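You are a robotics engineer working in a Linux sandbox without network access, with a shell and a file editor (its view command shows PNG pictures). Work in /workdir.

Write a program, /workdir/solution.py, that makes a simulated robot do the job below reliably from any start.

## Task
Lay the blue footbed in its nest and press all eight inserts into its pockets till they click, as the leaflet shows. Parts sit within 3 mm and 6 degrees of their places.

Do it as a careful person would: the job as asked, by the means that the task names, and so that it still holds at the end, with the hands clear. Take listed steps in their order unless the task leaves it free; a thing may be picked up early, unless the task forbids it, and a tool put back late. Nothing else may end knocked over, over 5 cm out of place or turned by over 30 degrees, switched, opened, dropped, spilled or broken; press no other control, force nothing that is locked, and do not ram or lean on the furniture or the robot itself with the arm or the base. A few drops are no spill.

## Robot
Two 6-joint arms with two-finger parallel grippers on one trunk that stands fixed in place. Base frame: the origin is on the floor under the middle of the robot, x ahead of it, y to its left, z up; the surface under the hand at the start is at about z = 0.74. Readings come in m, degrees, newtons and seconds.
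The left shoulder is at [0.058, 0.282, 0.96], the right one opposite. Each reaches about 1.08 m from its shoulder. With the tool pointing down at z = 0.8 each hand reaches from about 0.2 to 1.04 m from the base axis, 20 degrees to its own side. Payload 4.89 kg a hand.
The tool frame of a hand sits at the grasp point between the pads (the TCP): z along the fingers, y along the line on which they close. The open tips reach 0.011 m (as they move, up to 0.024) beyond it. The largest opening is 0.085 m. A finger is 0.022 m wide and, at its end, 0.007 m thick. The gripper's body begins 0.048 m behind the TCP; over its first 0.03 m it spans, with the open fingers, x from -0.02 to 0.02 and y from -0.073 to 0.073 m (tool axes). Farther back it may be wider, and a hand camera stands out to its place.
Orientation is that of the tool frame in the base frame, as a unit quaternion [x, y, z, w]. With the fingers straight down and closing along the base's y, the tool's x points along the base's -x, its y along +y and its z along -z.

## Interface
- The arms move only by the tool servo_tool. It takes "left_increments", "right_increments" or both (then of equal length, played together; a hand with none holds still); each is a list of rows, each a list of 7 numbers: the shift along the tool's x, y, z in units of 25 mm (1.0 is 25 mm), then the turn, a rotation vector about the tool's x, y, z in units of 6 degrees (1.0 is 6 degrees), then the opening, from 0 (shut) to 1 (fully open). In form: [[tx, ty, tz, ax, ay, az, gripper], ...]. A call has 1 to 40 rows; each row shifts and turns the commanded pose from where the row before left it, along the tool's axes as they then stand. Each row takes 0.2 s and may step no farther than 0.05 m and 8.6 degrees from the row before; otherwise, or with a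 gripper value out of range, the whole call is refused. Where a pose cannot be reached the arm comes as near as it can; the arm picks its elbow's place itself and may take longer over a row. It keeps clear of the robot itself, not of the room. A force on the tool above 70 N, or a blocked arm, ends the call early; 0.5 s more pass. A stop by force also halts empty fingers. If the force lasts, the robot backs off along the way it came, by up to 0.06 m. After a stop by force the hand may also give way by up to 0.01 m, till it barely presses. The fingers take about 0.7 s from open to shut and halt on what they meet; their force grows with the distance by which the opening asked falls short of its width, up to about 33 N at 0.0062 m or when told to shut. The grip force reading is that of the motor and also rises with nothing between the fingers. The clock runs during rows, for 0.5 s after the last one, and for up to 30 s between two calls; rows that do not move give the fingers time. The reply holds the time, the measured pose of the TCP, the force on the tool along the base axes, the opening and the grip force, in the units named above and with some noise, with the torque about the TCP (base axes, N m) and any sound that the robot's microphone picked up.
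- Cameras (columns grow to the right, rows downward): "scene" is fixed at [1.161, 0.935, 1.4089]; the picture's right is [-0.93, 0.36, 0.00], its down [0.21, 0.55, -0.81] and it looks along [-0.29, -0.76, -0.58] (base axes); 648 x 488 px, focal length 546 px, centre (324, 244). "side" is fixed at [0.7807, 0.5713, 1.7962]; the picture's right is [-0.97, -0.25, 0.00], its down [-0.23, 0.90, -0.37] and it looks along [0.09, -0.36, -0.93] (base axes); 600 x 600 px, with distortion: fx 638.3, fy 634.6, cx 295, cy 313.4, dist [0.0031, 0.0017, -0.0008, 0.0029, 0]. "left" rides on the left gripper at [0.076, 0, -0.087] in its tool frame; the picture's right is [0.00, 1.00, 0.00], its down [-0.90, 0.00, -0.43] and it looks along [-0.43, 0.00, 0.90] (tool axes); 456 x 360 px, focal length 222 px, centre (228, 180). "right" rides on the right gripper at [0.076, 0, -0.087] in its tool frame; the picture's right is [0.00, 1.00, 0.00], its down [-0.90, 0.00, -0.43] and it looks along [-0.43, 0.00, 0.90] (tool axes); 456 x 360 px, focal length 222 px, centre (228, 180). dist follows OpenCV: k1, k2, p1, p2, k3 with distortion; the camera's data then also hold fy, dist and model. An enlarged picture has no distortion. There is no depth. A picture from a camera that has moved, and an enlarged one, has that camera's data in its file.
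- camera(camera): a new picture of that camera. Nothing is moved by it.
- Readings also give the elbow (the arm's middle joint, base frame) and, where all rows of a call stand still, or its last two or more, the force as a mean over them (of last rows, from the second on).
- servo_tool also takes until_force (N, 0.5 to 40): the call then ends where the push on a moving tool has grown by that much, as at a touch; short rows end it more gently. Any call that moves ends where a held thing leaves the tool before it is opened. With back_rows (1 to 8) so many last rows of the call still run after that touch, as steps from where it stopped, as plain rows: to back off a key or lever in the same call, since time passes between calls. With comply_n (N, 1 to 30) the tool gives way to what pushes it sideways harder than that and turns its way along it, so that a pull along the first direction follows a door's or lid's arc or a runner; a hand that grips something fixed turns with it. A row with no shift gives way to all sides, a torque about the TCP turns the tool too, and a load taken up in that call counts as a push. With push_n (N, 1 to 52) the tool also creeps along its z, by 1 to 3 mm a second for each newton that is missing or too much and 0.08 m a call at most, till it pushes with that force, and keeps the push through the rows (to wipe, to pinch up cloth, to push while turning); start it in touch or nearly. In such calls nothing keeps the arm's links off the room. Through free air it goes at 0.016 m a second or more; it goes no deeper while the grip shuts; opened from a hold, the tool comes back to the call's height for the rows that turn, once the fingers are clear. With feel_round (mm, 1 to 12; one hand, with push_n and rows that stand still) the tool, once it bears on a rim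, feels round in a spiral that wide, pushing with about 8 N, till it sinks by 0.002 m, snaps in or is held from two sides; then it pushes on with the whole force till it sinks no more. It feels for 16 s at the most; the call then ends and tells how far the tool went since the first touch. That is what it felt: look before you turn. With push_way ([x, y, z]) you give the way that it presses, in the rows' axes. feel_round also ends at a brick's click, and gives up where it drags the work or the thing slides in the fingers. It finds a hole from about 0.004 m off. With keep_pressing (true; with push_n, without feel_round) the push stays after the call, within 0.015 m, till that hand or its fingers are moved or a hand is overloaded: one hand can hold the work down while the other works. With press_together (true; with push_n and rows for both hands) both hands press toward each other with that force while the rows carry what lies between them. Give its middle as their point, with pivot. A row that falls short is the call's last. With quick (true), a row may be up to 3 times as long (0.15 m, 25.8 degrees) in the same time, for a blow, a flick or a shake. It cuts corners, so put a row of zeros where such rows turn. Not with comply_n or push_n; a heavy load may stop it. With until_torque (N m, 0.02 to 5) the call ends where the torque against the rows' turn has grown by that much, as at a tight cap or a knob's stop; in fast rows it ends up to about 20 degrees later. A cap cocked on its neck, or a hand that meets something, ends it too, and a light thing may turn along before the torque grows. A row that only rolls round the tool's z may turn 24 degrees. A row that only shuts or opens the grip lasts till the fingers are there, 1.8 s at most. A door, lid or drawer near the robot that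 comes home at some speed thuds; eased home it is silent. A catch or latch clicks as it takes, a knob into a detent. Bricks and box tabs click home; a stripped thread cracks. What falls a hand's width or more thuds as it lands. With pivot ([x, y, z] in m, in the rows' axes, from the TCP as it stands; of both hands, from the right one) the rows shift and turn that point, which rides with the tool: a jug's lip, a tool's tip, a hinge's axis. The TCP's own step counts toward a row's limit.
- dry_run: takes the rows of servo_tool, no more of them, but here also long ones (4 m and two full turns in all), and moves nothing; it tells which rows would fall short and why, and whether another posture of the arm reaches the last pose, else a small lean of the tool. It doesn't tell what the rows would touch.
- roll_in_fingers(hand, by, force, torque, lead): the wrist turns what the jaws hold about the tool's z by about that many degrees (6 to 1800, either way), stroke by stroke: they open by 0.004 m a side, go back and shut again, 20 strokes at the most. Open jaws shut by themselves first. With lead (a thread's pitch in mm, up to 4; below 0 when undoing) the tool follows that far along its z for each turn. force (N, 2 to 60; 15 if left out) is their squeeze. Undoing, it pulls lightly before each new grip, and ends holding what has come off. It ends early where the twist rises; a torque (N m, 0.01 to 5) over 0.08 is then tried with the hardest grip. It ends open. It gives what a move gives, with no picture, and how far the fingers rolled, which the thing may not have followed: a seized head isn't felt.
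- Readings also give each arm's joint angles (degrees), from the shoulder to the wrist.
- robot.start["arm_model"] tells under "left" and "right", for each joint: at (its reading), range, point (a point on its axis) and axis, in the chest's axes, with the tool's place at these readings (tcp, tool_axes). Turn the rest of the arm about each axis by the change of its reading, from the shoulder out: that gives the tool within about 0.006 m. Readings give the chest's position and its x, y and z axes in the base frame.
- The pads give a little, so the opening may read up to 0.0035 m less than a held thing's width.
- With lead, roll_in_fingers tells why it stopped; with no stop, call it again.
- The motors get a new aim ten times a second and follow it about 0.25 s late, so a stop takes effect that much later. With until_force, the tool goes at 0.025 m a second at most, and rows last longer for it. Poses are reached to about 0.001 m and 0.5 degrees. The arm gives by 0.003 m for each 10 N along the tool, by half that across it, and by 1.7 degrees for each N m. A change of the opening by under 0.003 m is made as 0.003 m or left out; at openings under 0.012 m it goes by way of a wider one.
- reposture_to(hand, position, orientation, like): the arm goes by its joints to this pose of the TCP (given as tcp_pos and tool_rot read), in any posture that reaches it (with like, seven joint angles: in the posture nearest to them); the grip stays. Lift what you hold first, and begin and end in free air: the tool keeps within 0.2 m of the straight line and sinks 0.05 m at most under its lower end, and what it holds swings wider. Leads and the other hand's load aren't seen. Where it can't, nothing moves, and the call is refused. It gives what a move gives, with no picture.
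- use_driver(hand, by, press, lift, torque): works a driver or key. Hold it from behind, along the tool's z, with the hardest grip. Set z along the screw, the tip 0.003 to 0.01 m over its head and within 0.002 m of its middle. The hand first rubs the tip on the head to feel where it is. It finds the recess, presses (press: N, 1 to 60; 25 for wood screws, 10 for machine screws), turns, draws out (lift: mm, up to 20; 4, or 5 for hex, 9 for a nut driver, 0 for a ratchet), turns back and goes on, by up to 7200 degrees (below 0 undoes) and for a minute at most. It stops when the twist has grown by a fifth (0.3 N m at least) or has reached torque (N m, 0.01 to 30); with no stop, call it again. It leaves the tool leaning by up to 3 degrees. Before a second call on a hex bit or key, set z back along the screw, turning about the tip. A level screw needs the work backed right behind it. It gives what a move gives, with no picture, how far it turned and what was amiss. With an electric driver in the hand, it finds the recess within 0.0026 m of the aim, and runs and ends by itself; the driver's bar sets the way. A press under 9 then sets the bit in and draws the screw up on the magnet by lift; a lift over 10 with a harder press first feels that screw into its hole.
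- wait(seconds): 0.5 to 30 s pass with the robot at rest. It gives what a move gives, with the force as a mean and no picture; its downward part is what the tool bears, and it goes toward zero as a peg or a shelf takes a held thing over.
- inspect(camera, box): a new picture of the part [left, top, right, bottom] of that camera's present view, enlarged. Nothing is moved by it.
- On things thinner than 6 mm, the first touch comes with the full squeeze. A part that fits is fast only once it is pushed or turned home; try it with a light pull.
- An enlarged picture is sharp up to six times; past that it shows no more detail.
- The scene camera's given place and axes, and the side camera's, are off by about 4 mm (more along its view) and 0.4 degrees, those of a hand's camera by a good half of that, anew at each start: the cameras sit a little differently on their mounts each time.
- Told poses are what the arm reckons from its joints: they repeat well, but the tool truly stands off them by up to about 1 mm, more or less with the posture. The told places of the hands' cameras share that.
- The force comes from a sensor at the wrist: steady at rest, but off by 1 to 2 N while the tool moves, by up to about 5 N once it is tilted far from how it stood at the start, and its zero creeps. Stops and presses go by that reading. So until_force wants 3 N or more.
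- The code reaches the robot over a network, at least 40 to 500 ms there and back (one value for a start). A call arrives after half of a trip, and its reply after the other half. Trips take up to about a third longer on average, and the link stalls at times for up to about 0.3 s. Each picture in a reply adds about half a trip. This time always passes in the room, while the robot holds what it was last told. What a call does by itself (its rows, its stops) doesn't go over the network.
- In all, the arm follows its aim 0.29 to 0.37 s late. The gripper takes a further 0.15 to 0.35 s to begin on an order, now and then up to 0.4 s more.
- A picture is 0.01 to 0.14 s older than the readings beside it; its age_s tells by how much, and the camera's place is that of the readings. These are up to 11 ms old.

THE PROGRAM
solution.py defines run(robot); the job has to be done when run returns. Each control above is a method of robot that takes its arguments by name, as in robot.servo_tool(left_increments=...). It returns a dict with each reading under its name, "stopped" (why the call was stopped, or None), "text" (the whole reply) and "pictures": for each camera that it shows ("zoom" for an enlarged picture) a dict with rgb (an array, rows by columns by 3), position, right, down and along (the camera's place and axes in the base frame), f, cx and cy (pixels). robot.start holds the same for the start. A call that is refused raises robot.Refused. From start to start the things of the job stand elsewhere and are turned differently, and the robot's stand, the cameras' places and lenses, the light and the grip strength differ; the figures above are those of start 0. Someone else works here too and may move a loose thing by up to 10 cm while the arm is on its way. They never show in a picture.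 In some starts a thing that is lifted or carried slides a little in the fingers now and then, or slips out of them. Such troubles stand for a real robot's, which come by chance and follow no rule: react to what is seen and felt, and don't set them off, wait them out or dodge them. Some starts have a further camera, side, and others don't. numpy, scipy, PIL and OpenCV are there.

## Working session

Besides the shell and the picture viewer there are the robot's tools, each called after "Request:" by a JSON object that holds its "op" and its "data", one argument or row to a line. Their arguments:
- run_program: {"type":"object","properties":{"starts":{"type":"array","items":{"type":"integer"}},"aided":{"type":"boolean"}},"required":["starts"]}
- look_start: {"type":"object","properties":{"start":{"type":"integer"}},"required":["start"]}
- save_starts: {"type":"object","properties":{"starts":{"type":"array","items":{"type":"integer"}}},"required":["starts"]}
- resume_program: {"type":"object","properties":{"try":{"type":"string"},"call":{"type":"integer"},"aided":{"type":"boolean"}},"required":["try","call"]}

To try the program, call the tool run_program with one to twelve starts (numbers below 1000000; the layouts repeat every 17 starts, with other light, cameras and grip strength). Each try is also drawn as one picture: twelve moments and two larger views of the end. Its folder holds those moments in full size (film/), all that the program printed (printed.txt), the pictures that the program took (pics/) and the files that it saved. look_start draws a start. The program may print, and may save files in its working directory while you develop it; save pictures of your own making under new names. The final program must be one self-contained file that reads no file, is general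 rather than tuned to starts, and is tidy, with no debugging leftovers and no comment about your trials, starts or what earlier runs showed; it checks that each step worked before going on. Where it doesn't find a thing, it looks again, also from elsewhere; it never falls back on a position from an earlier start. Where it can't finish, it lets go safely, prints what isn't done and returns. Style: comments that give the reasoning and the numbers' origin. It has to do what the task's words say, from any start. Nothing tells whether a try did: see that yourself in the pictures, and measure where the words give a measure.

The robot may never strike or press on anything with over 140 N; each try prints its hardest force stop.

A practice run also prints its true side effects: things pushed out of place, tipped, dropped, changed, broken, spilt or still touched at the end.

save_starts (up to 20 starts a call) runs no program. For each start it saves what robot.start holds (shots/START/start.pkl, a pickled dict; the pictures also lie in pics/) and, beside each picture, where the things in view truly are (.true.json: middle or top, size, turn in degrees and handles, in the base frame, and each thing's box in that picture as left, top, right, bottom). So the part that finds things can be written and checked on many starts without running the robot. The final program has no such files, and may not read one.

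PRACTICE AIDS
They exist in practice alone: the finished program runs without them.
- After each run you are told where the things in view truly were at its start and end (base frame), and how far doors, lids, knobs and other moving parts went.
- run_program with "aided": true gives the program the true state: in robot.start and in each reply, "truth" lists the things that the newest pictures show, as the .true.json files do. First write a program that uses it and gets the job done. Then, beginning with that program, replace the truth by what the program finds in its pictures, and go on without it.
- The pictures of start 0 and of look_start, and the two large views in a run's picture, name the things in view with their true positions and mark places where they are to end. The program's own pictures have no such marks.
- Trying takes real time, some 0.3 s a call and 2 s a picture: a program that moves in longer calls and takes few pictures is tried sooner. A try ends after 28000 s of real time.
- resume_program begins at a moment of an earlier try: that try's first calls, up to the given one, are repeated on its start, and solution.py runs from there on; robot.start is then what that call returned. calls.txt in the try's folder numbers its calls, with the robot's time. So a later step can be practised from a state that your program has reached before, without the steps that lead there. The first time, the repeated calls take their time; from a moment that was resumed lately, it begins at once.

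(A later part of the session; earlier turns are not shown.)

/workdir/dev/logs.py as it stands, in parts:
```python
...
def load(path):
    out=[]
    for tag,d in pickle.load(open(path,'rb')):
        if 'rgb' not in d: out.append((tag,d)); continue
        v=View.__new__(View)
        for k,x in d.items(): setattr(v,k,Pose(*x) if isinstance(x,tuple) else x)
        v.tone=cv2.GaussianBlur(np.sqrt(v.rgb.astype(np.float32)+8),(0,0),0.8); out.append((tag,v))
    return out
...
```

```bash
cd /workdir && cat src/30_arm.py src/40_vision.py
```

```text
# --------------------------------------------------------------------------------------- arm
FULLY_OPEN = 0.085
PAD_HALF_WIDTH = 0.011
FINGER_THICK = 0.007
MOST_STRETCH = 0.811    # the two long links measure 0.817 m together
MOST_ROLL = 170         # the last joint ends at 175 degrees


def tip_reach(opening):
    """How far the fingertips stand beyond the TCP: 11 mm when open, 24 mm when shut.

    The pads swing on 57.5 mm links that stand 37 mm out and 44 mm forward when fully open.
    """
    out = 0.037 - (FULLY_OPEN - opening) / 2
    return 0.011 + np.sqrt(0.0575 ** 2 - out ** 2) - 0.044


def pointing_down(yaw, lean=0.0):
    """Tool axes with the camera behind and the fingers leaning ahead, as seen along `yaw`."""
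    return turn(yaw * UP) @ turn([0, -lean, 0]) @ np.diag([-1.0, 1.0, -1.0])


def in_fingers(points, opening, margin):
    """Which points (tool frame) lie within `margin` of the fingers or their links."""
    x, y, back = abs(points[..., 0]), abs(points[..., 1]), tip_reach(opening) - points[..., 2]
    outer = opening / 2 + FINGER_THICK + 0.2 * np.maximum(back, 0)
    pads = ((x < PAD_HALF_WIDTH + margin) & (back > -margin)
            & (y > opening / 2 - margin) & (y < outer + margin))
    links = (x < 0.02 + margin) & (back > 0.036 - margin) & (y < 0.073 + margin)
    return pads | links


class Arm:
    """Turns poses in the base frame into servo rows, and keeps the newest readings."""

    def __init__(self, robot, side):
        self.robot, self.side = robot, side
        self.read(robot.start)
        self.aim = self.pose        # the commanded pose, which the rows build on
        self.jaws = FULLY_OPEN      # the commanded opening
        self.base = np.add(robot.start["chest position"], robot.start["arm_model"][side]["point"][0])

    def read(self, reply):
        def reading(name):
            return reply[f"{self.side}_{name}"]
        self.pose = Pose(reading("tcp_pos"), Rotation.from_quat(reading("tool_rot")).as_matrix())
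        self.opening = reading("opening")
        self.force = np.array(reply.get(f"{self.side}_mean force", reading("wrist_force")))
        self.joints = reading("joint angles")
        self.stopped = reply.get("stopped")
        self.reply = reply

    def posture(self, pose):
        """For the left arm: how far the wrist is from the shoulder, and the last joint's angle.

        From the arm's model: the tool is 242 mm long, the wrist 100 mm, and the tool's axis
        passes 134 mm beside the plane of the two long links.
        """
        wrist = pose.t - 0.242 * pose.R[:, 2] - self.base
        swing = heading(wrist) + np.degrees(np.arcsin(0.1341 / max(np.hypot(*wrist[:2]), 0.1341)))
        link = np.cross(direction(swing + 90), pose.R[:, 2])
        link /= np.linalg.norm(link)
        wrist += 0.1 * link
        return np.hypot(wrist @ direction(swing), wrist[2]), heading(link @ pose.R)

    def reaches(self, pose):
        stretch, roll = self.posture(pose)
        return stretch < MOST_STRETCH and abs(roll) < MOST_ROLL

    def follow(self, poses, **guard):
        """One row to each of the poses. Returns whether all were run."""
        for first in range(0, len(poses), 40):
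            path = [self.aim] + poses[first:first + 40]
            steps = [before.inverse() @ after for before, after in zip(path, path[1:])]
            rows = [[*step.t / 0.025, *turn_vector(step.R) / 6, self.jaws / FULLY_OPEN] for step in steps]
            rows = {f"{self.side}_increments": np.array(rows).tolist()}
            self.read(self.robot.servo_tool(**rows, **guard))
            if self.stopped:
                # The commanded pose stays on the path, as far along as the tool got.
                passed = [before.toward(after, share) for before, after in zip(path, path[1:])
                          for share in np.linspace(0, 1, 11)]
                self.aim = min(passed, key=lambda pose: np.linalg.norm(pose.t - self.pose.t))
                return False
            self.aim = path[-1]
        return True

    def line(self, goal, step=0.02, **guard):
        """Straight to the goal in rows of `step`, with a last row to settle in."""
        shift, spin = goal.offset_from(self.aim)
        count = int(max(np.linalg.norm(shift) / step, np.linalg.norm(spin) / 7)) + 1
        poses = [self.aim.toward(goal, (i + 1) / count) for i in range(count)]
        return self.follow(poses + [goal], **guard)

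    def set_jaws(self, opening):
        self.jaws = float(np.clip(opening, 0, FULLY_OPEN))
        self.follow([self.aim])

    def rest(self):
        """Stand still, so that the force is read as a mean."""
        self.follow([self.aim] * 2)
        return self.force


# ------------------------------------------------------------------------------------ vision
def told_camera(picture):
    axes = np.array([picture[name] for name in ("right", "down", "along")]).T
    return Pose(picture["position"], Rotation.from_matrix(axes).as_matrix())


class View:
    """A picture; one of the hand camera also knows the state of the hand."""

    def __init__(self, picture, tool=None, opening=None, lever=None, mount=Pose()):
        self.told = told_camera(picture)
        if tool:
            # The camera's place is taken from the tool's, so that a held part has one and the
            # same place in the hand in every view.
            self.told = Pose(tool.t + self.told.R @ lever, self.told.R)
        self.camera = self.told @ mount
        self.tool, self.opening = tool, opening
        self.f = picture["f"]
        self.centre = np.array([picture["cx"], picture["cy"]]) - 0.5  # pixel centres are whole
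        self.rgb = picture["rgb"]
        self.size = np.array(self.rgb.shape[1::-1])
        # The root evens out the contrast of edges in light and in shadow.
        self.tone = cv2.GaussianBlur(np.sqrt(self.rgb.astype(np.float32) + 8), (0, 0), 0.8)

    def project(self, points):
        seen = self.camera.inverse() @ points
        return self.f * seen[..., :2] / np.maximum(seen[..., 2:], MM) + self.centre

    def on_plane(self, pixels, z):
        """Where the rays through these pixels meet the height z."""
        rays = lift((np.asarray(pixels) - self.centre) / self.f, 1.0) @ self.camera.R.T
        return self.camera.t + rays * (z - self.camera.t[2]) / np.minimum(rays[:, 2:], -0.2)

    def pixel_size(self, point):
        return (self.camera.inverse() @ point)[2] / self.f

    def behind_fingers(self, points, margin):
        """Follows each ray through the slab in which the fingers move."""
        to_tool = self.tool.inverse()
        eye, points = to_tool @ self.camera.t, to_tool @ points
        hidden = np.zeros(points.shape[:-1], bool)
        for x in (0.02, PAD_HALF_WIDTH, 0.0, -PAD_HALF_WIDTH):
            share = (eye[0] - x) / np.maximum(eye[0] - points[..., :1], eye[0] - x)
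            hidden |= in_fingers(eye + share * (points - eye), self.opening, margin)
        return hidden

    def shows(self, points, margin, covers=()):
        """Which points are in the picture, and not behind the fingers or a convex cover."""
        pixels = self.project(points)
        shown = ((pixels > 5) & (pixels < self.size - 6)).all(-1)
        if self.tool:
            shown &= ~self.behind_fingers(points, margin)
        if len(covers):
            mask = np.zeros(self.size[::-1], np.uint8)
            for cover in covers:
                hull = cv2.convexHull(np.int32(np.clip(self.project(cover), -9999, 9999)))
                width = int(2 * margin / self.pixel_size(cover.mean(0)))
                cv2.fillConvexPoly(mask, hull, 1)
                cv2.polylines(mask, [hull], True, 1, int(np.clip(width, 1, 99)))
            column, row = np.int32(np.clip(pixels, 0, self.size - 1)).T
            shown &= mask[row, column] == 0
        return shown

    def find_edges(self, points, normals, up, reach):
        """Searches across each expected edge, from the face outward, for the first sharp step.

        The first one is the face's own edge; its side wall and shadow come farther out.
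        Returns the pixels of the steps, the search directions, and where a step was found.
        """
        pixels = self.project(points)
        along = self.project(points + 0.1 * MM * np.cross(up, normals)) - pixels
        along /= np.linalg.norm(along, axis=1, keepdims=True) + 1e-9
        across = along[:, ::-1] * [1, -1]
        away = self.project(points + 0.1 * MM * normals) - pixels
        across *= np.sign((away * across).sum(1, keepdims=True))
        span = int(np.clip(reach / self.pixel_size(points.mean(0)), 1, 40)) + 2
        steps = np.arange(-span, span + 0.1, 0.5)
        grid = np.float32(pixels[:, None, None] + steps[:, None, None] * across[:, None, None]
                          + np.arange(-2, 3)[:, None] * along[:, None, None])
        profile = cv2.remap(self.tone, grid.reshape(len(pixels), -1, 2), None, cv2.INTER_LINEAR,
                            borderMode=cv2.BORDER_REPLICATE)
        profile = profile.reshape(len(pixels), len(steps), 5, 3).mean(2)
        slope = np.linalg.norm(profile[:, 4:] - profile[:, :-4], axis=2)
        before, middle, after = slope[:, :-2], slope[:, 1:-1], slope[:, 2:]
        floor = 0.35 * np.maximum(slope.max(1, keepdims=True), 1)  # over grain and soft shadows
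        peaks = (middle >= before) & (middle > after) & (middle > floor)
        first = np.arange(len(pixels)), peaks.argmax(1)
        bend = np.minimum(before[first] - 2 * middle[first] + after[first], -1e-6)
        offset = steps[3:-3][first[1]] + 0.25 * (before[first] - after[first]) / bend
        found = peaks.any(1)
        return pixels + (offset * found)[:, None] * across, across, found


def fit(edges, prior, spread, views, reach=4 * MM, covers=(), start=None):
    """The pose that lays the edges on the steps in the views, and the share that then agrees.

    `spread` tells how far the pose may be from the prior: sideways and in height (m), in tilt
    and in yaw (degrees). The search narrows from `reach` to half a millimetre.
    """
    side, height, tilt, yaw = spread
    stiffness = 1 / np.array([side, side, height, *np.radians([tilt, tilt, yaw])]) ** 2
    pose, share = start or prior, 0.0
    for span in np.repeat(np.geomspace(reach, 0.5 * MM, 4), 2):
        sightings, expected = [], 0
        for view in views:
            points = pose @ edges.points
            # The foot of a wall counts where the wall looks wider than the search is long.
            rays = pose.inverse() @ view.camera.t - edges.points
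            wall = -edges.points[:, 2] * (rays * edges.normals).sum(1) / abs(rays[:, 2])
            usable = (edges.points[:, 2] == 0) | (wall > span + MM)
            shown = np.flatnonzero(usable & view.shows(points, 0.6 * MM, covers))
            expected += len(shown)
            if len(shown):
                pixels, across, found = view.find_edges(
                    points[shown], edges.normals[shown] @ pose.R.T, pose.R[:, 2], span)
                sightings.append((view, shown[found], pixels[found], across[found]))
        if expected < 15:
            return pose, 0.0
        for _ in range(3):
            shift, spin = pose.offset_from(prior)
            matrix, pull, agree = np.diag(stiffness), -stiffness * np.r_[shift, np.radians(spin)], 0
            for view, index, pixels, across in sightings:
                # A step and the camera span a plane in which the edge's point has to lie.
                level = (across * (pixels - view.centre)).sum(1) / view.f
                planes = np.column_stack([across, -level]) @ view.camera.R.T
                points = pose @ edges.points[index]
                miss = ((points - view.camera.t) * planes).sum(1)
                rates = np.hstack([planes, np.cross(points - pose.t, planes)])
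                noise = max(0.25 * MM, 0.7 * view.pixel_size(pose.t))
                weight = 1 / (1 + (miss / max(span / 3, noise / 2)) ** 2) / noise ** 2
                matrix = matrix + rates.T @ (weight[:, None] * rates)
                pull = pull - rates.T @ (weight * miss)
                agree += np.exp(-0.5 * (miss / noise) ** 2).sum()
            step = np.linalg.solve(matrix, pull)
            pose = Pose(pose.t + step[:3], turn(np.degrees(step[3:])) @ pose.R)
            share = agree / expected
    return pose, share


class Eye:
    """The camera on the working hand."""

    def __init__(self, arm):
        self.arm = arm
        self.mount = Pose()     # from where the camera is said to be to where it is
        picture = arm.robot.start["pictures"][arm.side]
        self.in_tool = arm.pose.inverse() @ told_camera(picture)
        first = self.as_view(picture)
        self.lens = first.f, first.centre, first.size

    def as_view(self, picture):
        return View(picture, self.arm.pose, self.arm.opening, self.in_tool.t @ self.in_tool.R, self.mount)

    def wide(self):
        return self.as_view(self.arm.robot.camera(camera=self.arm.side)["pictures"][self.arm.side])

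    def close(self, point, radius):
        """An enlarged picture of a ball round the point."""
        f, centre, size = self.lens
        seen = (self.arm.pose @ self.in_tool @ self.mount).inverse() @ point
        half = size / 2 * np.clip(2 * f * radius / seen[2] / size[1], 1 / 6, 1)
        middle = np.clip(f * seen[:2] / seen[2] + centre, half, size - half)
        box = [float(value) for value in (*(middle - half), *(middle + half))]
        return self.as_view(self.arm.robot.inspect(camera=self.arm.side, box=box)["pictures"]["zoom"])

    def calibrate(self, views, edges, pose):
        """Finds the mount from views of one level face, taken with the hand turned differently.

        The face's height is known by touch. The mount is said to be off by about 2.5 mm and
        0.25 degrees, which serves as the prior. Returns the face's pose and the median miss.
        """
        def arrange(x):
            mount = Pose(x[:3] * MM, turn(x[3:6]))
            for view in views:
                view.camera = view.told @ mount
            return mount, Pose.flat(pose.t + [x[6] * MM, x[7] * MM, 0], pose.yaw + x[8])

        def misses(x):
            face = arrange(x)[1]
            return np.concatenate(
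                [((view.project(face @ edges.points[index]) - pixels) * across).sum(1)
                 * view.pixel_size(face.t) / MM for view, index, pixels, across in sightings]
                + [x[:3] / 2.5 * 0.3, x[3:6] / 0.25 * 0.3])

        x = np.zeros(9)
        for span in (8, 5, 3, 1.5, 1):
            face, sightings = arrange(x)[1], []
            points = face @ edges.points
            for view in views:
                pixels, across, found = view.find_edges(points, edges.normals @ face.R.T, UP, span * MM)
                index = np.flatnonzero(found & view.shows(points, 3 * MM))
                sightings.append((view, index, pixels[index], across[index]))
            x = least_squares(misses, x, loss="cauchy", f_scale=span / 3).x
        self.mount, face = arrange(x)
        return face, np.median(abs(misses(x))) * MM
```

```bash
cd /workdir && cat src/50_search.py; cat dev/m2.py; cat dev/logs.py
```

```text
# ------------------------------------------------------------------------------------ search
# Colours as (log R/G, log B/G), which light and shade hardly change. They were read off the
# hand camera's pictures, and are used after the cast has been taken off at the table's wood.
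COLOURS = {
    "blue": (-0.36, 0.39), "purple": (0.35, 0.48), "pink": (0.49, 0.09), "red": (0.97, -0.14),
    "orange": (0.58, -0.65), "yellow": (0.22, -1.07), "green": (-0.43, -0.75),
    "mat": (-0.30, -0.18), "white": (0.04, -0.07), "beige": (0.14, -0.27), "wood": (0.27, -0.36),
}


def chroma(rgb):
    logs = np.log(cv2.GaussianBlur(np.float32(rgb), (0, 0), 0.7) + 3)
    return logs[..., ::2] - logs[..., 1:2]


def colour_cast(views):
    """By how much the wood, which fills most of a survey, is off its usual colour."""
    offs = np.vstack([chroma(view.rgb)[view.rgb.max(2) > 40] for view in views]) - COLOURS["wood"]
    cast = np.zeros(2)
    for _ in range(4):
        cast = np.median(offs[np.linalg.norm(offs - cast, axis=1) < 0.2], axis=0)
    return np.float32(cast)


class TopView:
    """A square piece of a view, redrawn from straight above at the height of its middle."""

    def __init__(self, view, middle, half, cell, cast):
        self.middle, self.cell, self.half = np.array(middle), cell, int(half / cell)
        rows, columns = np.indices((2 * self.half + 1,) * 2)
        self.points = self.point(columns, rows)
        self.valid = view.shows(self.points, 2 * MM)
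        blur = max(0.3, 0.4 * cell / view.pixel_size(self.middle))
        self.rgb = cv2.remap(cv2.GaussianBlur(np.float32(view.rgb), (0, 0), blur),
                             np.float32(view.project(self.points)), None, cv2.INTER_LINEAR)
        offs = (chroma(self.rgb) - cast)[:, :, None] - np.float32(list(COLOURS.values()))
        closeness = -(offs ** 2).sum(-1) / (2 * 0.12 ** 2)
        odds = np.exp(closeness - closeness.max(-1, keepdims=True))
        odds *= self.valid[..., None] / odds.sum(-1, keepdims=True)
        self.colour = dict(zip(COLOURS, np.moveaxis(odds, -1, 0)))
        self.colour["not blue"] = 1 - self.colour["blue"]
        # Edge directions as doubled angles, so that it doesn't matter which side is lighter.
        tone = cv2.GaussianBlur(np.sqrt(self.rgb + 8), (0, 0), 0.8)
        dx, dy = cv2.Sobel(tone, -1, 1, 0) / 8, cv2.Sobel(tone, -1, 0, 1) / 8
        gain = self.valid / ((dx ** 2 + dy ** 2).sum(-1) + 0.2 ** 2)
        self.grain = np.dstack([(dx ** 2 - dy ** 2).sum(-1) * gain, 2 * (dx * dy).sum(-1) * gain])

    def point(self, column, row):
        return self.middle + self.cell * np.stack([column - self.half, row - self.half, 0 * row], -1)

    def stencil(self, part, yaw):
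        """Rewards the colour inside the outline, its lack just outside, and edges along it."""
        band = max(2, int(5 * MM / self.cell))
        half = int(part.radius / self.cell) + band + 2
        spin = turn(yaw * UP)[:2, :2]
        inside = np.zeros((2 * half + 1,) * 2, np.uint8)
        loops = [np.int32(16 * (loop @ spin.T / self.cell + half)) for loop in (part.outline, *part.holes)]
        cv2.fillPoly(inside, loops, 1, shift=4)
        around = cv2.dilate(inside, cv2.getStructuringElement(cv2.MORPH_ELLIPSE, (2 * band + 1,) * 2)) - inside
        stencil = np.zeros(inside.shape + (3,), np.float32)
        stencil[..., 0] = inside / inside.sum() - around / around.sum()
        column, row = np.int32(np.round(part.edges.points[:, :2] @ spin.T / self.cell + half)).T
        x, y = spin @ part.edges.normals[:, :2].T
        np.add.at(stencil, (row, column), np.column_stack([0 * x, x * x - y * y, 2 * x * y]) / len(x))
        return stencil

    def search(self, part, step, count=3, apart=None):
        """The best places for a part, as (score, pose); a perfect match scores 2.

        Places closer than the part's size count as one, unless they are turned `apart`.
        """
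        image = np.float32(np.dstack([self.colour[part.colour], self.grain]))
        yaws = np.arange(0, 360 / len(part.twins), step) if part.twins else np.zeros(1)
        scores = []
        for yaw in yaws:
            stencil = self.stencil(part, yaw)
            padded = cv2.copyMakeBorder(image, *[len(stencil) // 2] * 4, cv2.BORDER_CONSTANT)
            scores.append(cv2.matchTemplate(padded, stencil, cv2.TM_CCORR))
        scores, found = np.array(scores), []
        for _ in range(count):
            index, row, column = np.unravel_index(scores.argmax(), scores.shape)
            pose = Pose.flat(self.point(column, row), yaws[index])
            found.append((float(scores[index, row, column]), pose))
            near = np.linalg.norm(self.points - pose.t, axis=-1) < 0.6 * part.radius
            alike = abs(wrap(yaws - yaws[index])) < (apart or 360)
            scores[alike[:, None, None] & near] = -1
        return found


def best_places(views, part, z, cast, count=3):
    """Where in these wide views the part most likely lies, best first, as (score, pose)."""
    large = part.radius > 0.05
    found = []
    for view in views:
        middle = view.on_plane([view.size * [0.5, 0.42]], z)[0]
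        span = 1.05 * (view.camera.t[2] - z)
        cell = min(span / 110 if large else span / 170, 4 * MM)
        found += TopView(view, middle, span, cell, cast).search(part, 4 if large else 18, count)
    return sorted(found, key=lambda hit: -hit[0])


def crossing(rays):
    """The point nearest to lines given as (origin, a second point)."""
    matrix, pull = np.zeros((3, 3)), np.zeros(3)
    for origin, through in rays:
        way = (through - origin) / np.linalg.norm(through - origin)
        across = np.eye(3) - np.outer(way, way)
        matrix, pull = matrix + across, pull + across @ origin
    return np.linalg.solve(matrix + 1e-6 * np.eye(3), pull + 1e-6 * rays[0][1])


def exact_pose(part, views, near, cast):
    """The full pose of an insert from close views taken from different sides, and its share.

    It may lean on something, so the fit is begun level and then tilted, at the likeliest yaws.
    """
    found = [TopView(view, near, part.radius + 0.02, 0.7 * MM, cast).search(part, 5, 3, apart=20)
             for view in views]
    middle = crossing([(view.camera.t, hits[0][1].t) for view, hits in zip(views, found)])
    if np.linalg.norm(middle - near) > 0.025 or min(hits[0][0] for hits in found) < 0.6:
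        return Pose(near), 0.0
    yaws = [pose.yaw for score, pose in found[0] if score > 0.7 * found[0][0][0]] if part.twins else [0]
    spread = (0.01, 0.005, 15, 20 if part.twins else 0.1)
    best = Pose(near), 0.0
    for slope in (0, 18, 36, 60, 90) if part is PLUG_PART else (0, 18):
        sides = range(0, 360, 45) if slope else [0]
        # The match may have caught the top face, or the whole body with its side wall.
        for yaw, side, height in itertools.product(yaws, sides, (0, part.thick / 2)):
            start = Pose(middle, turn(slope * direction(side)) @ turn(yaw * UP)) @ Pose(height * UP)
            if all((view.camera.t - start.t) @ start.R[:, 2] > 0.03 for view in views):
                result = fit(part.edges_and_foot, start, spread, views, 3.5 * MM)
                best = max(best, result, key=lambda pair: pair[1])
        if best[1] > 0.8:
            break
    return best


def find_leaflet(views, table):
    """Tries all places on the table for a sheet that is whiter just inside its rim than outside.

    Returns its pose, or None. The hand camera's views then give the exact place.
    """
    rim, normals = lift(LEAFLET[::12]), lift(outward(LEAFLET)[::12])
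    probes = np.array([rim - 15 * MM * normals, rim + 15 * MM * normals])
    places = lift(np.mgrid[0.4:1.5:0.012, -0.7:0.9:0.012].reshape(2, -1).T, table)
    whiteness = []
    for view in views:
        # The weakest colour channel is high only on white; closing wipes out the print.
        white = cv2.morphologyEx(view.rgb.min(2), cv2.MORPH_CLOSE, np.ones((5, 5)))
        rays = view.on_plane(np.indices(view.size).reshape(2, -1).T, table)
        shown = view.shows(rays, 3 * MM).reshape(view.size).T
        whiteness.append(np.where(shown, np.log(white + 10.0), np.nan).astype(np.float32))
    best = 0.0, None
    for yaw in range(-180, 1, 4):   # it faces the robot's side of the table
        points = np.float32(places[:, None, None] + Pose.flat([0, 0, 0], yaw) @ LEAFLET_LEAN @ probes)
        score = 0
        for view, white in zip(views, whiteness):
            pixels = np.float32(view.project(points)).reshape(len(places), -1, 2)
            seen = cv2.remap(white, pixels, None, cv2.INTER_NEAREST, borderValue=np.nan)
            step = seen[:, :len(rim)] - seen[:, len(rim):]
            score = score + np.nansum(np.clip(step / 0.3, -1, 1) - 0.3, axis=1)
        if score.max() > best[0]:
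            best = score.max(), Pose.flat(places[score.argmax()], yaw) @ LEAFLET_LEAN
    if best[0] < 0.25 * len(rim):
        return None
    # The print makes edges inside the sheet, so the search runs from outside inward.
    edges = Edges(lift(LEAFLET), -lift(outward(LEAFLET)))
    pose, share = fit(edges, best[1], (0.02, 2 * MM, 0.5, 3), [v for v in views if v.tool], 15 * MM)
    return pose if share > 0.5 else best[1]

import pickle
LOG=[]
def run(robot):
    arm=Arm.__new__(Arm); arm.robot=robot; arm.side='left'; arm.read(robot.start); arm.aim=arm.pose; arm.jaws=0.085; arm.base=np.array([0.06,0.42,0.96])
    robot.start=dict(robot.start,pictures=robot.camera(camera='left')['pictures']); eye=Eye(arm)
    eye.mount=Pose(np.array([-1.3137,0.6024,-3.0114])*1e-3,turn([-0.089,-0.0412,-0.0317]))
    def show(tag):
        s,r=arm.pose.offset_from(arm.aim); L=arm.reply['text'].split('\n')
        print(tag,'z %.1f'%(arm.pose.t[2]*1e3),'err',(s*1e3).round(1),r.round(1),'F',arm.force,'op',arm.opening,arm.reply['left_grip_force'],[l[:90] for l in L if not l.startswith(('left','right','chest','time'))])
    def keep(v,tag): LOG.append((tag,v.__dict__|dict(tone=None))); return v
    def go(p):
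        assert arm.reaches(p),(p.t,arm.posture(p))
        arm.line(p,0.04)
        s,r=arm.pose.offset_from(arm.aim)
        if np.linalg.norm(s)>0.0012 or np.linalg.norm(r)>.6: print('resync',s,r); arm.aim=arm.pose; arm.line(p,0.04)
        arm.aim=arm.aim.toward(arm.pose,0.3)
    bed=Pose.flat([0.9141,0.2334,0.761],100); vs=[]
    for x in (-0.09,-0.03,0.045,0.1):
        for yaw,lean in ((-110,0),(-10,15),(80,0)):
            c=bed@[x,0,0]; p=Pose(c+direction(yaw)*0.06+0.075*UP,pointing_down(yaw,lean))
            while not arm.reaches(p): p=p.shifted([-0.005,0,0])
            go(p); vs.append(keep(eye.close(c,0.055),'inbed'))
    bed,sh=fit(FOOTBED.edges,bed,(0.01,0.002,1,5),vs,2*MM); print('bed',bed.t,bed.yaw,bed.tilt,sh)
    jobs=[(0,[0.7,0.003,0.757],0,None,0.0408),(1,[0.815,0.09,0.752],0,None,0.018),(2,[0.731,0.082,0.757],52,90,0.0558),(4,[0.812,0.013,0.757],-141,90,0.0458)]
    for i,c,yaw,rel,w in jobs:
        slot=SLOTS[i]; part=slot.part; pose=Pose.flat(c,yaw); print('==',slot.name)
        ty=-20 if rel is None else wrap((yaw+rel+90)%180-90)
        arm.jaws=min(0.085,w+0.014); vs=[]
        go(arm.aim.at_height(0.83))
        for d in (0.06,0.0):
            go(Pose(pose.t+direction(ty)*d+(0.05+d/2)*UP,pointing_down(ty))); vs.append(keep(eye.close(pose.t,part.radius+0.012),'look'))
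        pose,sh=fit(part.edges,pose,(0.01,0.003,5,10 if part.twins else .01),vs); print('part',pose.t.round(4),round(pose.yaw,1),pose.tilt.round(2),sh.round(2))
        pose=Pose.flat(pose.t,pose.yaw)
        if rel is not None: ty=wrap((pose.yaw+rel+90)%180-90)
        g=Pose(pose.t+(tip_reach(w-0.003)-0.0045)*UP,pointing_down(ty))
        go(g.raised(0.015)); arm.line(g,0.004,until_force=4); show('down')
        for sq in (0.003,0.006,w if i==0 else 0.009):
            arm.set_jaws(w-sq); arm.rest(); show('shut %.0f'%(sq*1e3)); keep(eye.close(pose.t,part.radius+0.012),'shut')
        arm.set_jaws(w-0.005); show('relax')
        held=arm.pose.inverse()@pose
        go(g.raised(0.035)); v=keep(eye.close((arm.pose@held).t,part.radius+0.012),'held')
        p2,sh=fit(part.edges,arm.pose@held,(0.002,0.001,2,3 if part.twins else .01),[v],3*MM); s,r=p2.offset_from(arm.pose@held); print('in hand',(s@arm.pose.R*1e3).round(2),r.round(2),sh.round(2))
        held=arm.pose.inverse()@Pose.flat(p2.t,p2.yaw)
        tgt=bed@slot.place
        opts=[tgt@Pose.flat([0,0,0],a)@held.inverse() for a in (part.twins or range(0,360,10))]
        lay=min(opts,key=lambda p:abs(arm.posture(p)[1]))
        go(lay.at_height(arm.aim.t[2])); go(lay.raised(0.016)); keep(eye.close(tgt.t,0.05),'hover')
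        go(lay.raised(0.007)); show('rim'); 
        arm.line(lay.raised(0.002),0.001,until_force=3); show('in'); print('   top above home %.1f'%(((arm.pose@held).t[2]-tgt.t[2])*1e3)); keep(eye.close(tgt.t,0.05),'in')
        arm.set_jaws(w+0.005); show('open'); arm.line(lay.raised(0.03)); v=keep(eye.close(tgt.t,0.04),'released')
        p2,sh=fit(part.edges,(lay@held).raised(0.001),(0.002,0.003,2,3 if part.twins else .01),[v],3*MM); s,r=p2.offset_from(lay@held); print('released',(s*1e3).round(2),r.round(2),sh.round(2))
        o=0.024 if i==0 else 0; arm.set_jaws(o)
        top=Pose(tgt.t+tip_reach(o)*UP,lay.R); go(top.raised(0.012)); arm.line(top.raised(-0.002),0.002,until_force=3); show('touch %.1f'%(top.t[2]*1e3))
        for k in range(10):
            arm.line(arm.aim.raised(-0.002),0.003); show('  push')
            if arm.force[2]>36 or 'click' in arm.reply['text']: break
        go(top.raised(0.03)); v=keep(eye.close(tgt.t,0.04),'pressed')
        p2,sh=fit(part.edges,(lay@held),(0.002,0.003,2,3 if part.twins else .01),[v],3*MM); s,r=p2.offset_from(lay@held); print('pressed',(s*1e3).round(2),r.round(2),sh.round(2))
    def plain(d): return {k:((v.t,v.R) if isinstance(v,Pose) else v) for k,v in d.items()}
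    pickle.dump([(t,plain(d)) for t,d in LOG],open('log.pkl','wb'))
import sys; sys.path.insert(0,'/workdir/dev')
from sol import *
import pickle
def load(path):
    out=[]
    for tag,d in pickle.load(open(path,'rb')):
        if 'rgb' not in d: out.append((tag,d)); continue
        v=View.__new__(View)
        for k,x in d.items(): setattr(v,k,Pose(*x) if isinstance(x,tuple) else x)
        v.tone=cv2.GaussianBlur(np.sqrt(v.rgb.astype(np.float32)+8),(0,0),0.8); out.append((tag,v))
    return out
def draw(v,pts,k=2,gain=1.5,shown=None):
    im=cv2.resize(np.clip(v.rgb[...,::-1]*gain,0,255).astype('uint8'),None,fx=k,fy=k,interpolation=cv2.INTER_CUBIC)
    u=(v.project(pts)+.5)*k-.5
    for i,p in enumerate(u):
        if np.abs(p).max()<5000: cv2.circle(im,tuple(np.int32(p*16)),12,(255,255,255) if shown is None or shown[i] else (0,0,255),-1,cv2.LINE_AA,4)
    return im
def load8(s):
    L=pickle.load(open(f'/workdir/runs/008_start{s}/log.pkl','rb')); out=[]
    for l in L:
        if 'p' not in l: continue
        tool=Pose(l['p'],l['R']); c=tool.inverse()@told_camera(l); v=View(l,tool,l['opening'],c.t@c.R,Pose()); v.truth=l.get('truth'); out.append((l['tag'],v))
    return out,L[-1]['things']
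KIND={'heel ring':0,'heel plug':1,'arch rib':2,'yellow ball cushion':4,'green ball cushion':5,'pink toe cushion':6,'purple toe cushion':7}
np.set_printoptions(suppress=True,precision=2,linewidth=160)
```

```bash
cd /workdir && cat dev/m1.py dev/e5.py dev/t_survey.py dev/reach.py dev/show.py dev/mont.py; ls runs; cat lsstarts.py; python3 -c "
import json
d=json.load(open('shots/8/pics/000_scene.true.json'));print(json.dumps(d)[:5000])"
```

```text
import pickle
LOG=[]
def run(robot):
    arm=Arm(robot,'left'); right=Arm(robot,'right'); eye=Eye(arm)
    right.line(Pose([0.36,-0.36,1.08],right.pose.R),0.04)
    T={t['name']:t for t in robot.start['truth']}
    def tp(n,z): return Pose.flat([*T[n]['centre'][:2],z],T[n]['yaw'])
    def show(tag):
        s,r=arm.pose.offset_from(arm.aim); print(tag,'t',arm.reply['time'],'p',(arm.pose.t*1e3).round(1),'err',(s*1e3).round(1),r.round(1),'F',arm.force,'op',arm.opening,arm.stopped,[l for l in arm.reply['text'].split('\n') if 'ound' in l or 'lick' in l])
    def keep(v,tag): LOG.append((tag,v.__dict__|dict(tone=None))); return v
    nest=tp('footbed nest',0.7525)
    views=[]
    for yaw in (-80,0,80):
        R=pointing_down(yaw); arm.line(Pose(nest.t+direction(yaw)*0.05+0.10*UP,R),0.04); views.append(keep(eye.wide(),'cal'))
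    arm.jaws=0
    top=Pose(nest.t+(tip_reach(0)+0.008)*UP,pointing_down(0)); arm.line(top,0.04); arm.rest(); show('above')
    arm.line(top.raised(-0.014),0.001,until_force=3); show('touch'); print(arm.reply['text'])
    p0=arm.pose; arm.rest(); show('rest'); arm.rest(); show('rest')
    for i in range(3): arm.line(arm.aim.raised(-0.00105)); arm.rest(); show('down')
    for i in range(5): arm.line(arm.aim.raised(0.00105)); arm.rest(); show('up')
    arm.line(top); show('top')
    for i in range(2):
        arm.line(top.raised(-0.014),0.002,until_force=3); show('touch'); arm.rest(); show('rest'); arm.line(top); show('top')
    nest,miss=eye.calibrate(views,Edges.of(SOLE),nest); print(nest.t,nest.yaw,miss,eye.mount.t*1e3,turn_vector(eye.mount.R))
    # footbed
    bed=tp('blue footbed',0.765); R=pointing_down(0,26)
    arm.jaws=0.03
    heel=bed@SLOTS[0].place.t
    arm.line(arm.aim.raised(0.03)); arm.line(Pose(heel+[-0.02,0.0,0.08],R),0.04); v=keep(eye.wide(),'bed')
    bed,sh=fit(FOOTBED.edges,bed,(0.01,0.002,1,5),[v],3*MM); print('bed',bed.t,bed.yaw,bed.tilt,sh)
    corner=bed@[*SLOTS[0].place.t[:2],0]+[-0.004,0.0295,-0.005]
    g=Pose(corner-R[:,2]*tip_reach(0.017)-R[:,0]*0.011,R)
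    arm.line(g.raised(0.02)); arm.line(g,0.004,until_force=4); show('at rim'); arm.set_jaws(0); show('shut')
    held=arm.pose.inverse()@bed
    arm.line(g.raised(0.02),0.005); show('lifted')
    v=keep(eye.wide(),'held'); b2,sh=fit(FOOTBED.edges,arm.pose@held,(0.003,0.002,3,5),[v],3*MM); print('held',(b2.t-(arm.pose@held).t)*1e3,b2.yaw,b2.tilt,sh)
    lay=Pose.flat([0.66,0.36,0.749],-48)@held.inverse()
    arm.line(lay.at_height(arm.aim.t[2]),0.02); arm.line(lay.raised(0.004),0.01); arm.line(lay.raised(-0.003),0.001,until_force=3); show('laid'); bed=arm.pose@held; print(bed.t)
    arm.set_jaws(0.03); arm.line(arm.aim.raised(0.05)); arm.jaws=0.085
    bed=Pose.flat([*bed.t[:2],0.749],bed.yaw)
    R=pointing_down(bed.yaw); arm.line(Pose(bed.t+[0,0,0.10],R),0.04); v=keep(eye.wide(),'bed2')
    bed,sh=fit(FOOTBED.edges,bed,(0.01,0.002,1,5),[v],3*MM); print('bed',bed.t,bed.yaw,bed.tilt,sh)
    g=bed@Pose([-0.02,0.0,-0.006+tip_reach(0.074)],pointing_down(-7))
    arm.line(g.raised(0.02)); arm.line(g,0.004,until_force=4); show('at waist'); arm.set_jaws(0); show('shut')
    held=arm.pose.inverse()@bed
    arm.line(g.raised(0.035),0.006); show('lifted')
    v=keep(eye.wide(),'held2'); b2,sh=fit(FOOTBED.edges,arm.pose@held,(0.003,0.002,3,5),[v],3*MM); print('held',(b2.t-(arm.pose@held).t)*1e3,b2.yaw,b2.tilt,sh)
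    held=arm.pose.inverse()@b2
    lay=nest.raised(0.009)@held.inverse()
    arm.line(lay.raised(0.02),0.02)
    v=keep(eye.wide(),'held3'); b2,sh=fit(FOOTBED.edges,arm.pose@held,(0.003,0.002,3,5),[v],3*MM); print('held',(b2.t-(arm.pose@held).t)*1e3,b2.yaw,b2.tilt,sh)
    held=arm.pose.inverse()@b2; lay=nest.raised(0.009)@held.inverse()
    arm.line(lay.raised(0.012)); arm.line(lay.raised(-0.003),0.0015,until_force=3); show('laid'); bed=arm.pose@held; print(bed.t)
    arm.set_jaws(0.085); arm.line(arm.aim.raised(0.06)); bed=nest.raised(0.009)
    vs=[]
    for x in (-0.09,-0.03,0.04,0.1):
        for yaw in (-70,30):
            c=bed@[x,0,0]; arm.line(Pose(c+direction(yaw)*0.06+0.075*UP,pointing_down(yaw)),0.04); vs.append(keep(eye.close(c,0.055),'inbed'))
    bed,sh=fit(FOOTBED.edges,bed,(0.01,0.002,1,5),vs,2*MM); print('bed',bed.t,bed.yaw,bed.tilt,sh,'nest',nest.t,nest.yaw)
    LOG.append(('state',dict(bed=(bed.t,bed.R),nest=(nest.t,nest.R),mount=(eye.mount.t,eye.mount.R))))
    def plain(d): return {k:((v.t,v.R) if isinstance(v,Pose) else v) for k,v in d.items()}
    pickle.dump([(t,plain(d)) for t,d in LOG],open('log.pkl','wb'))
def run(robot):
    h=H(robot); r=H(robot,'right')
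    r.go([0.36,-0.36,1.08])
    T={}
    def note(rr):
        for t in rr.get('truth',[]): T[(t['name'],tuple(t['centre']))]=t
    note(robot.start)
    for p,l in (([0.62,0.12,1.08],-8),([0.80,0.05,1.05],0),([0.88,0.38,1.05],10)):
        h.go(p,tool(0,l),step=0.045); h.pic(tag='survey')
    rr=robot.camera(camera='scene'); note(rr); h.log.append(dict(rr['pictures']['scene'],tag='scene'))
    note(robot.camera(camera='left'))
    things=list(T.values())
    for t in things:
        if t.get('size',[1])[0]>.06: continue
        X=np.array(t['centre']); d=X[:2]-[.06,.42]; yaw=np.degrees(np.arctan2(d[1],d[0])); u=np.r_[unit(d),0]; n=np.cross([0,0,1],u)
        for sgn in (-1,1):
            R=tool(yaw); p=X-u*0.025+n*0.04*sgn+[0,0,0.09]
            while ik(p,R)[0]>0.80: p=p-u*0.005
            h.go(p,R,step=0.045)
            if sgn<0: h.pic(tag=t['name']+' wide')
            h.zoom(X,0.045,t['name']); h.log[-1]['truth']=t
    h.log.append(dict(tag='truth',things=things))
    print([t for t in things if 'leaflet' in t['name'] or 'board' in t['name']])
    h.save()
from logs import *
import time
for s in (1,2,4,6,8,12,15,16):
    L,T=load8(s); vs=[v for t,v in L if t=='survey']; cast=colour_cast(vs); t0=time.time()
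    tops=[TopView(v,v.on_plane([[228,150]],0.755)[0],0.42,2*MM,cast) for v in vs]; t1=time.time()
    line=f'{s} cast {cast} '
    for name,part,step in [(n,SLOTS[i].part,15) for n,i in KIND.items()]+[('footbed nest',NEST_MARK,4),('blue footbed',FOOTBED,4)]:
        c=sorted([f for tp in tops for f in tp.search(part,step,4)],key=lambda f:-f[0]); tr=[t for t in T if t['name']==name]
        def hit(p,t): return np.linalg.norm(p.t[:2]-t['centre'][:2])<.015 and (part.radius<.05 or abs(wrap(p.yaw-t['yaw']))<6)
        good=[max([sc for sc,p in c if hit(p,t)],default=0) for t in tr]; bad=[(sc,p) for sc,p in c if not any(np.linalg.norm(p.t[:2]-t['centre'][:2])<.03 for t in tr)][0]
        line+=f'| {name.split()[1 if name[0] in "ha" else 0][:4]} '+'/'.join('%.2f'%g for g in good)+' x%.2f'%bad[0]+(str(bad[1].t[:2]) if bad[0]>min(good)-.2 else '')
    print(line,round(t1-t0,1),round(time.time()-t1,1))
import sys,json,glob; sys.path.insert(0,'dev')
from base import *
def truth(i):
    th={}
    for f in sorted(glob.glob(f'shots/{i}/pics/*.true.json')):
        for t in json.load(open(f))['things']: th[(t['name'],tuple(t['centre']))]=t
    return list(th.values())
if __name__=='__main__':
  for i in range(17):
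    T=truth(i); b=[t for t in T if t['name']=='blue footbed'][0]; n=[t for t in T if t['name']=='footbed nest'][0]
    def at(b,x,y): return np.array(b['centre'])+rz(np.radians(b['yaw']))@[x,y,0]
    def minlean(P,yaw,w):
        for l in range(0,70):
            R=tool(yaw,l)
            if ik(P-R[:,2]*tip(w),R)[0]<0.812: return l
    out=[minlean(at(b,x,.012),b['yaw']+s,.07) for x in (-.092,-.06,-.035) for s in (0,)]
    rim=minlean(at(b,-.096,.013)+[0,.028,0],0,.017)
    pk=[]
    for x,y in ((-.096,.013),(-.035,0),(.046,.023),(.046,-.023),(.099,.02),(.099,-.02)):
        P=at(n,x,y)+[0,0,.012]; pk.append(minlean(P,np.degrees(np.arctan2(P[1]-.42,P[0]-.06))+8,.04))
    far=[(t['name'][:6],minlean(np.array(t['centre']),np.degrees(np.arctan2(t['centre'][1]-.42,t['centre'][0]-.06))+8,.04)) for t in T if t.get('size',[1])[0]<.06]
    print(i,'bed yaw',b['yaw'],'across',out,'rim',rim,'| nest',n['yaw'],pk,[f for f in far if f[1]])
import sys,glob; sys.path.insert(0,'/workdir/dev')
from mont import mont
d=sorted(glob.glob(f'/workdir/runs/{int(sys.argv[1]):03d}_*'))[0]
fs=[f for f in sorted(glob.glob(d+'/pics/*.png')) if '/000_' not in f]
a=int(sys.argv[2]) if len(sys.argv)>2 else 0; b=int(sys.argv[3]) if len(sys.argv)>3 else len(fs); cols=int(sys.argv[4]) if len(sys.argv)>4 else 4
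print(len(fs),[f.split('/')[-1][:-4] for f in fs[a:b]])
w=min(456,1600//cols); mont(fs[a:b],'/tmp/a.png',cols,(w,w*360//456))
import sys, cv2, numpy as np
def mont(ims,out,cols=3,size=None):
    ims=[cv2.imread(i) if isinstance(i,str) else i for i in ims]
    size=size or ims[0].shape[1::-1]
    ims=[cv2.resize(i,size,interpolation=cv2.INTER_AREA) if i.shape[1::-1]!=tuple(size) else i for i in ims]
    while len(ims)%cols: ims.append(np.zeros_like(ims[0]))
    cv2.imwrite(out,np.vstack([np.hstack(ims[i:i+cols]) for i in range(0,len(ims),cols)]))
if __name__=='__main__': mont(sys.argv[3:],sys.argv[1],int(sys.argv[2]))
002_start3
003_start3
004_start0
005_start0
006_start0
008_start1
008_start12
008_start15
008_start16
008_start2
008_start4
008_start6
008_start8
009_start0
010_start0
import pickle, json, glob, sys, numpy as np
for i in map(int,sys.argv[1:]):
    s=pickle.load(open(f'shots/{i}/start.pkl','rb'))
    th={}
    for f in sorted(glob.glob(f'shots/{i}/pics/*.true.json')):
        for t in json.load(open(f))['things']:
            th[(t['name'],tuple(t['centre']))]=t
    print('== start',i, len(s['pictures']), 'scene',s['pictures']['scene']['position'], len(th))
    print('  '+'; '.join(f"{t['name'].replace(' cushion','')} {t['centre'][0]:.2f},{t['centre'][1]:.2f} y{t.get('yaw')} t{t.get('tilt')}" for k,t in sorted(th.items()) if t['name'] in('blue footbed','footbed nest','cushion board') or t.get('tilt',0)>0))
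{"time_s": 0.0, "things": [{"name": "footbed nest", "centre": [0.843, 0.211, 0.751], "size": [0.31, 0.13, 0.023], "yaw": -65.0, "tilt": 0, "foot_top_z": [0.74, 0.763], "box": [281, 216, 420, 367]}, {"name": "blue footbed", "centre": [1.119, 0.366, 0.76], "size": [0.275, 0.101, 0.009], "yaw": -63.0, "tilt": 0, "foot_top_z": [0.756, 0.765], "box": [126, 285, 204, 428]}, {"name": "heel ring", "centre": [0.669, -0.03, 0.752], "size": [0.04, 0.04, 0.009], "yaw": -136.0, "tilt": 0, "foot_top_z": [0.748, 0.757], "box": [424, 183, 445, 200]}, {"name": "arch rib", "centre": [0.628, 0.16, 0.744], "size": [0.056, 0.012, 0.009], "yaw": 120.0, "tilt": 0, "foot_top_z": [0.74, 0.749], "box": [454, 253, 477, 278]}, {"name": "arch rib", "centre": [0.766, 0.082, 0.746], "size": [0.056, 0.012, 0.009], "yaw": 112.0, "tilt": 90, "foot_top_z": [0.74, 0.752], "box": [379, 221, 395, 244]}, {"name": "green ball cushion", "centre": [0.769, -0.134, 0.752], "size": [0.054, 0.042, 0.009], "yaw": -128.0, "tilt": 0, "foot_top_z": [0.748, 0.757], "box": [371, 147, 398, 169]}, {"name": "yellow ball cushion", "centre": [0.781, -0.022, 0.752], "size": [0.046, 0.041, 0.009], "yaw": -142.0, "tilt": 0, "foot_top_z": [0.748, 0.757], "box": [364, 182, 393, 203]}, {"name": "purple toe cushion", "centre": [0.719, -0.082, 0.752], "size": [0.045, 0.037, 0.009], "yaw": -131.0, "tilt": 0, "foot_top_z": [0.748, 0.757], "box": [395, 168, 421, 184]}, {"name": "pink toe cushion", "centre": [0.864, -0.05, 0.752], "size": [0.045, 0.039, 0.009], "yaw": 80.0, "tilt": 0, "foot_top_z": [0.748, 0.757], "box": [330, 173, 349, 193]}, {"name": "heel plug", "centre": [0.661, 0.023, 0.754], "size": [0.018, 0.018, 0.012], "yaw": 128.0, "tilt": 0, "foot_top_z": [0.748, 0.76], "box": [436, 204, 446, 214]}, {"name": "yellow cloth", "centre":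 [0.621, -0.237, 0.756], "corners": [[0.526, -0.306, 0.741], [0.59, -0.318, 0.744], [0.714, -0.183, 0.765], [0.681, -0.151, 0.761]], "top_z": 0.796, "own_corners": [[0.586, -0.209, 0.759], [0.526, -0.306, 0.741], [0.622, -0.171, 0.751], [0.695, -0.212, 0.745]], "lies_open": 0.23, "box": [408, 104, 486, 155]}, {"name": "cushion board", "centre": [0.735, -0.036, 0.744], "size": [0.17, 0.25, 0.008], "yaw": -136.0, "tilt": 0, "foot_top_z": [0.74, 0.748], "box": [329, 145, 476, 246]}]}
```

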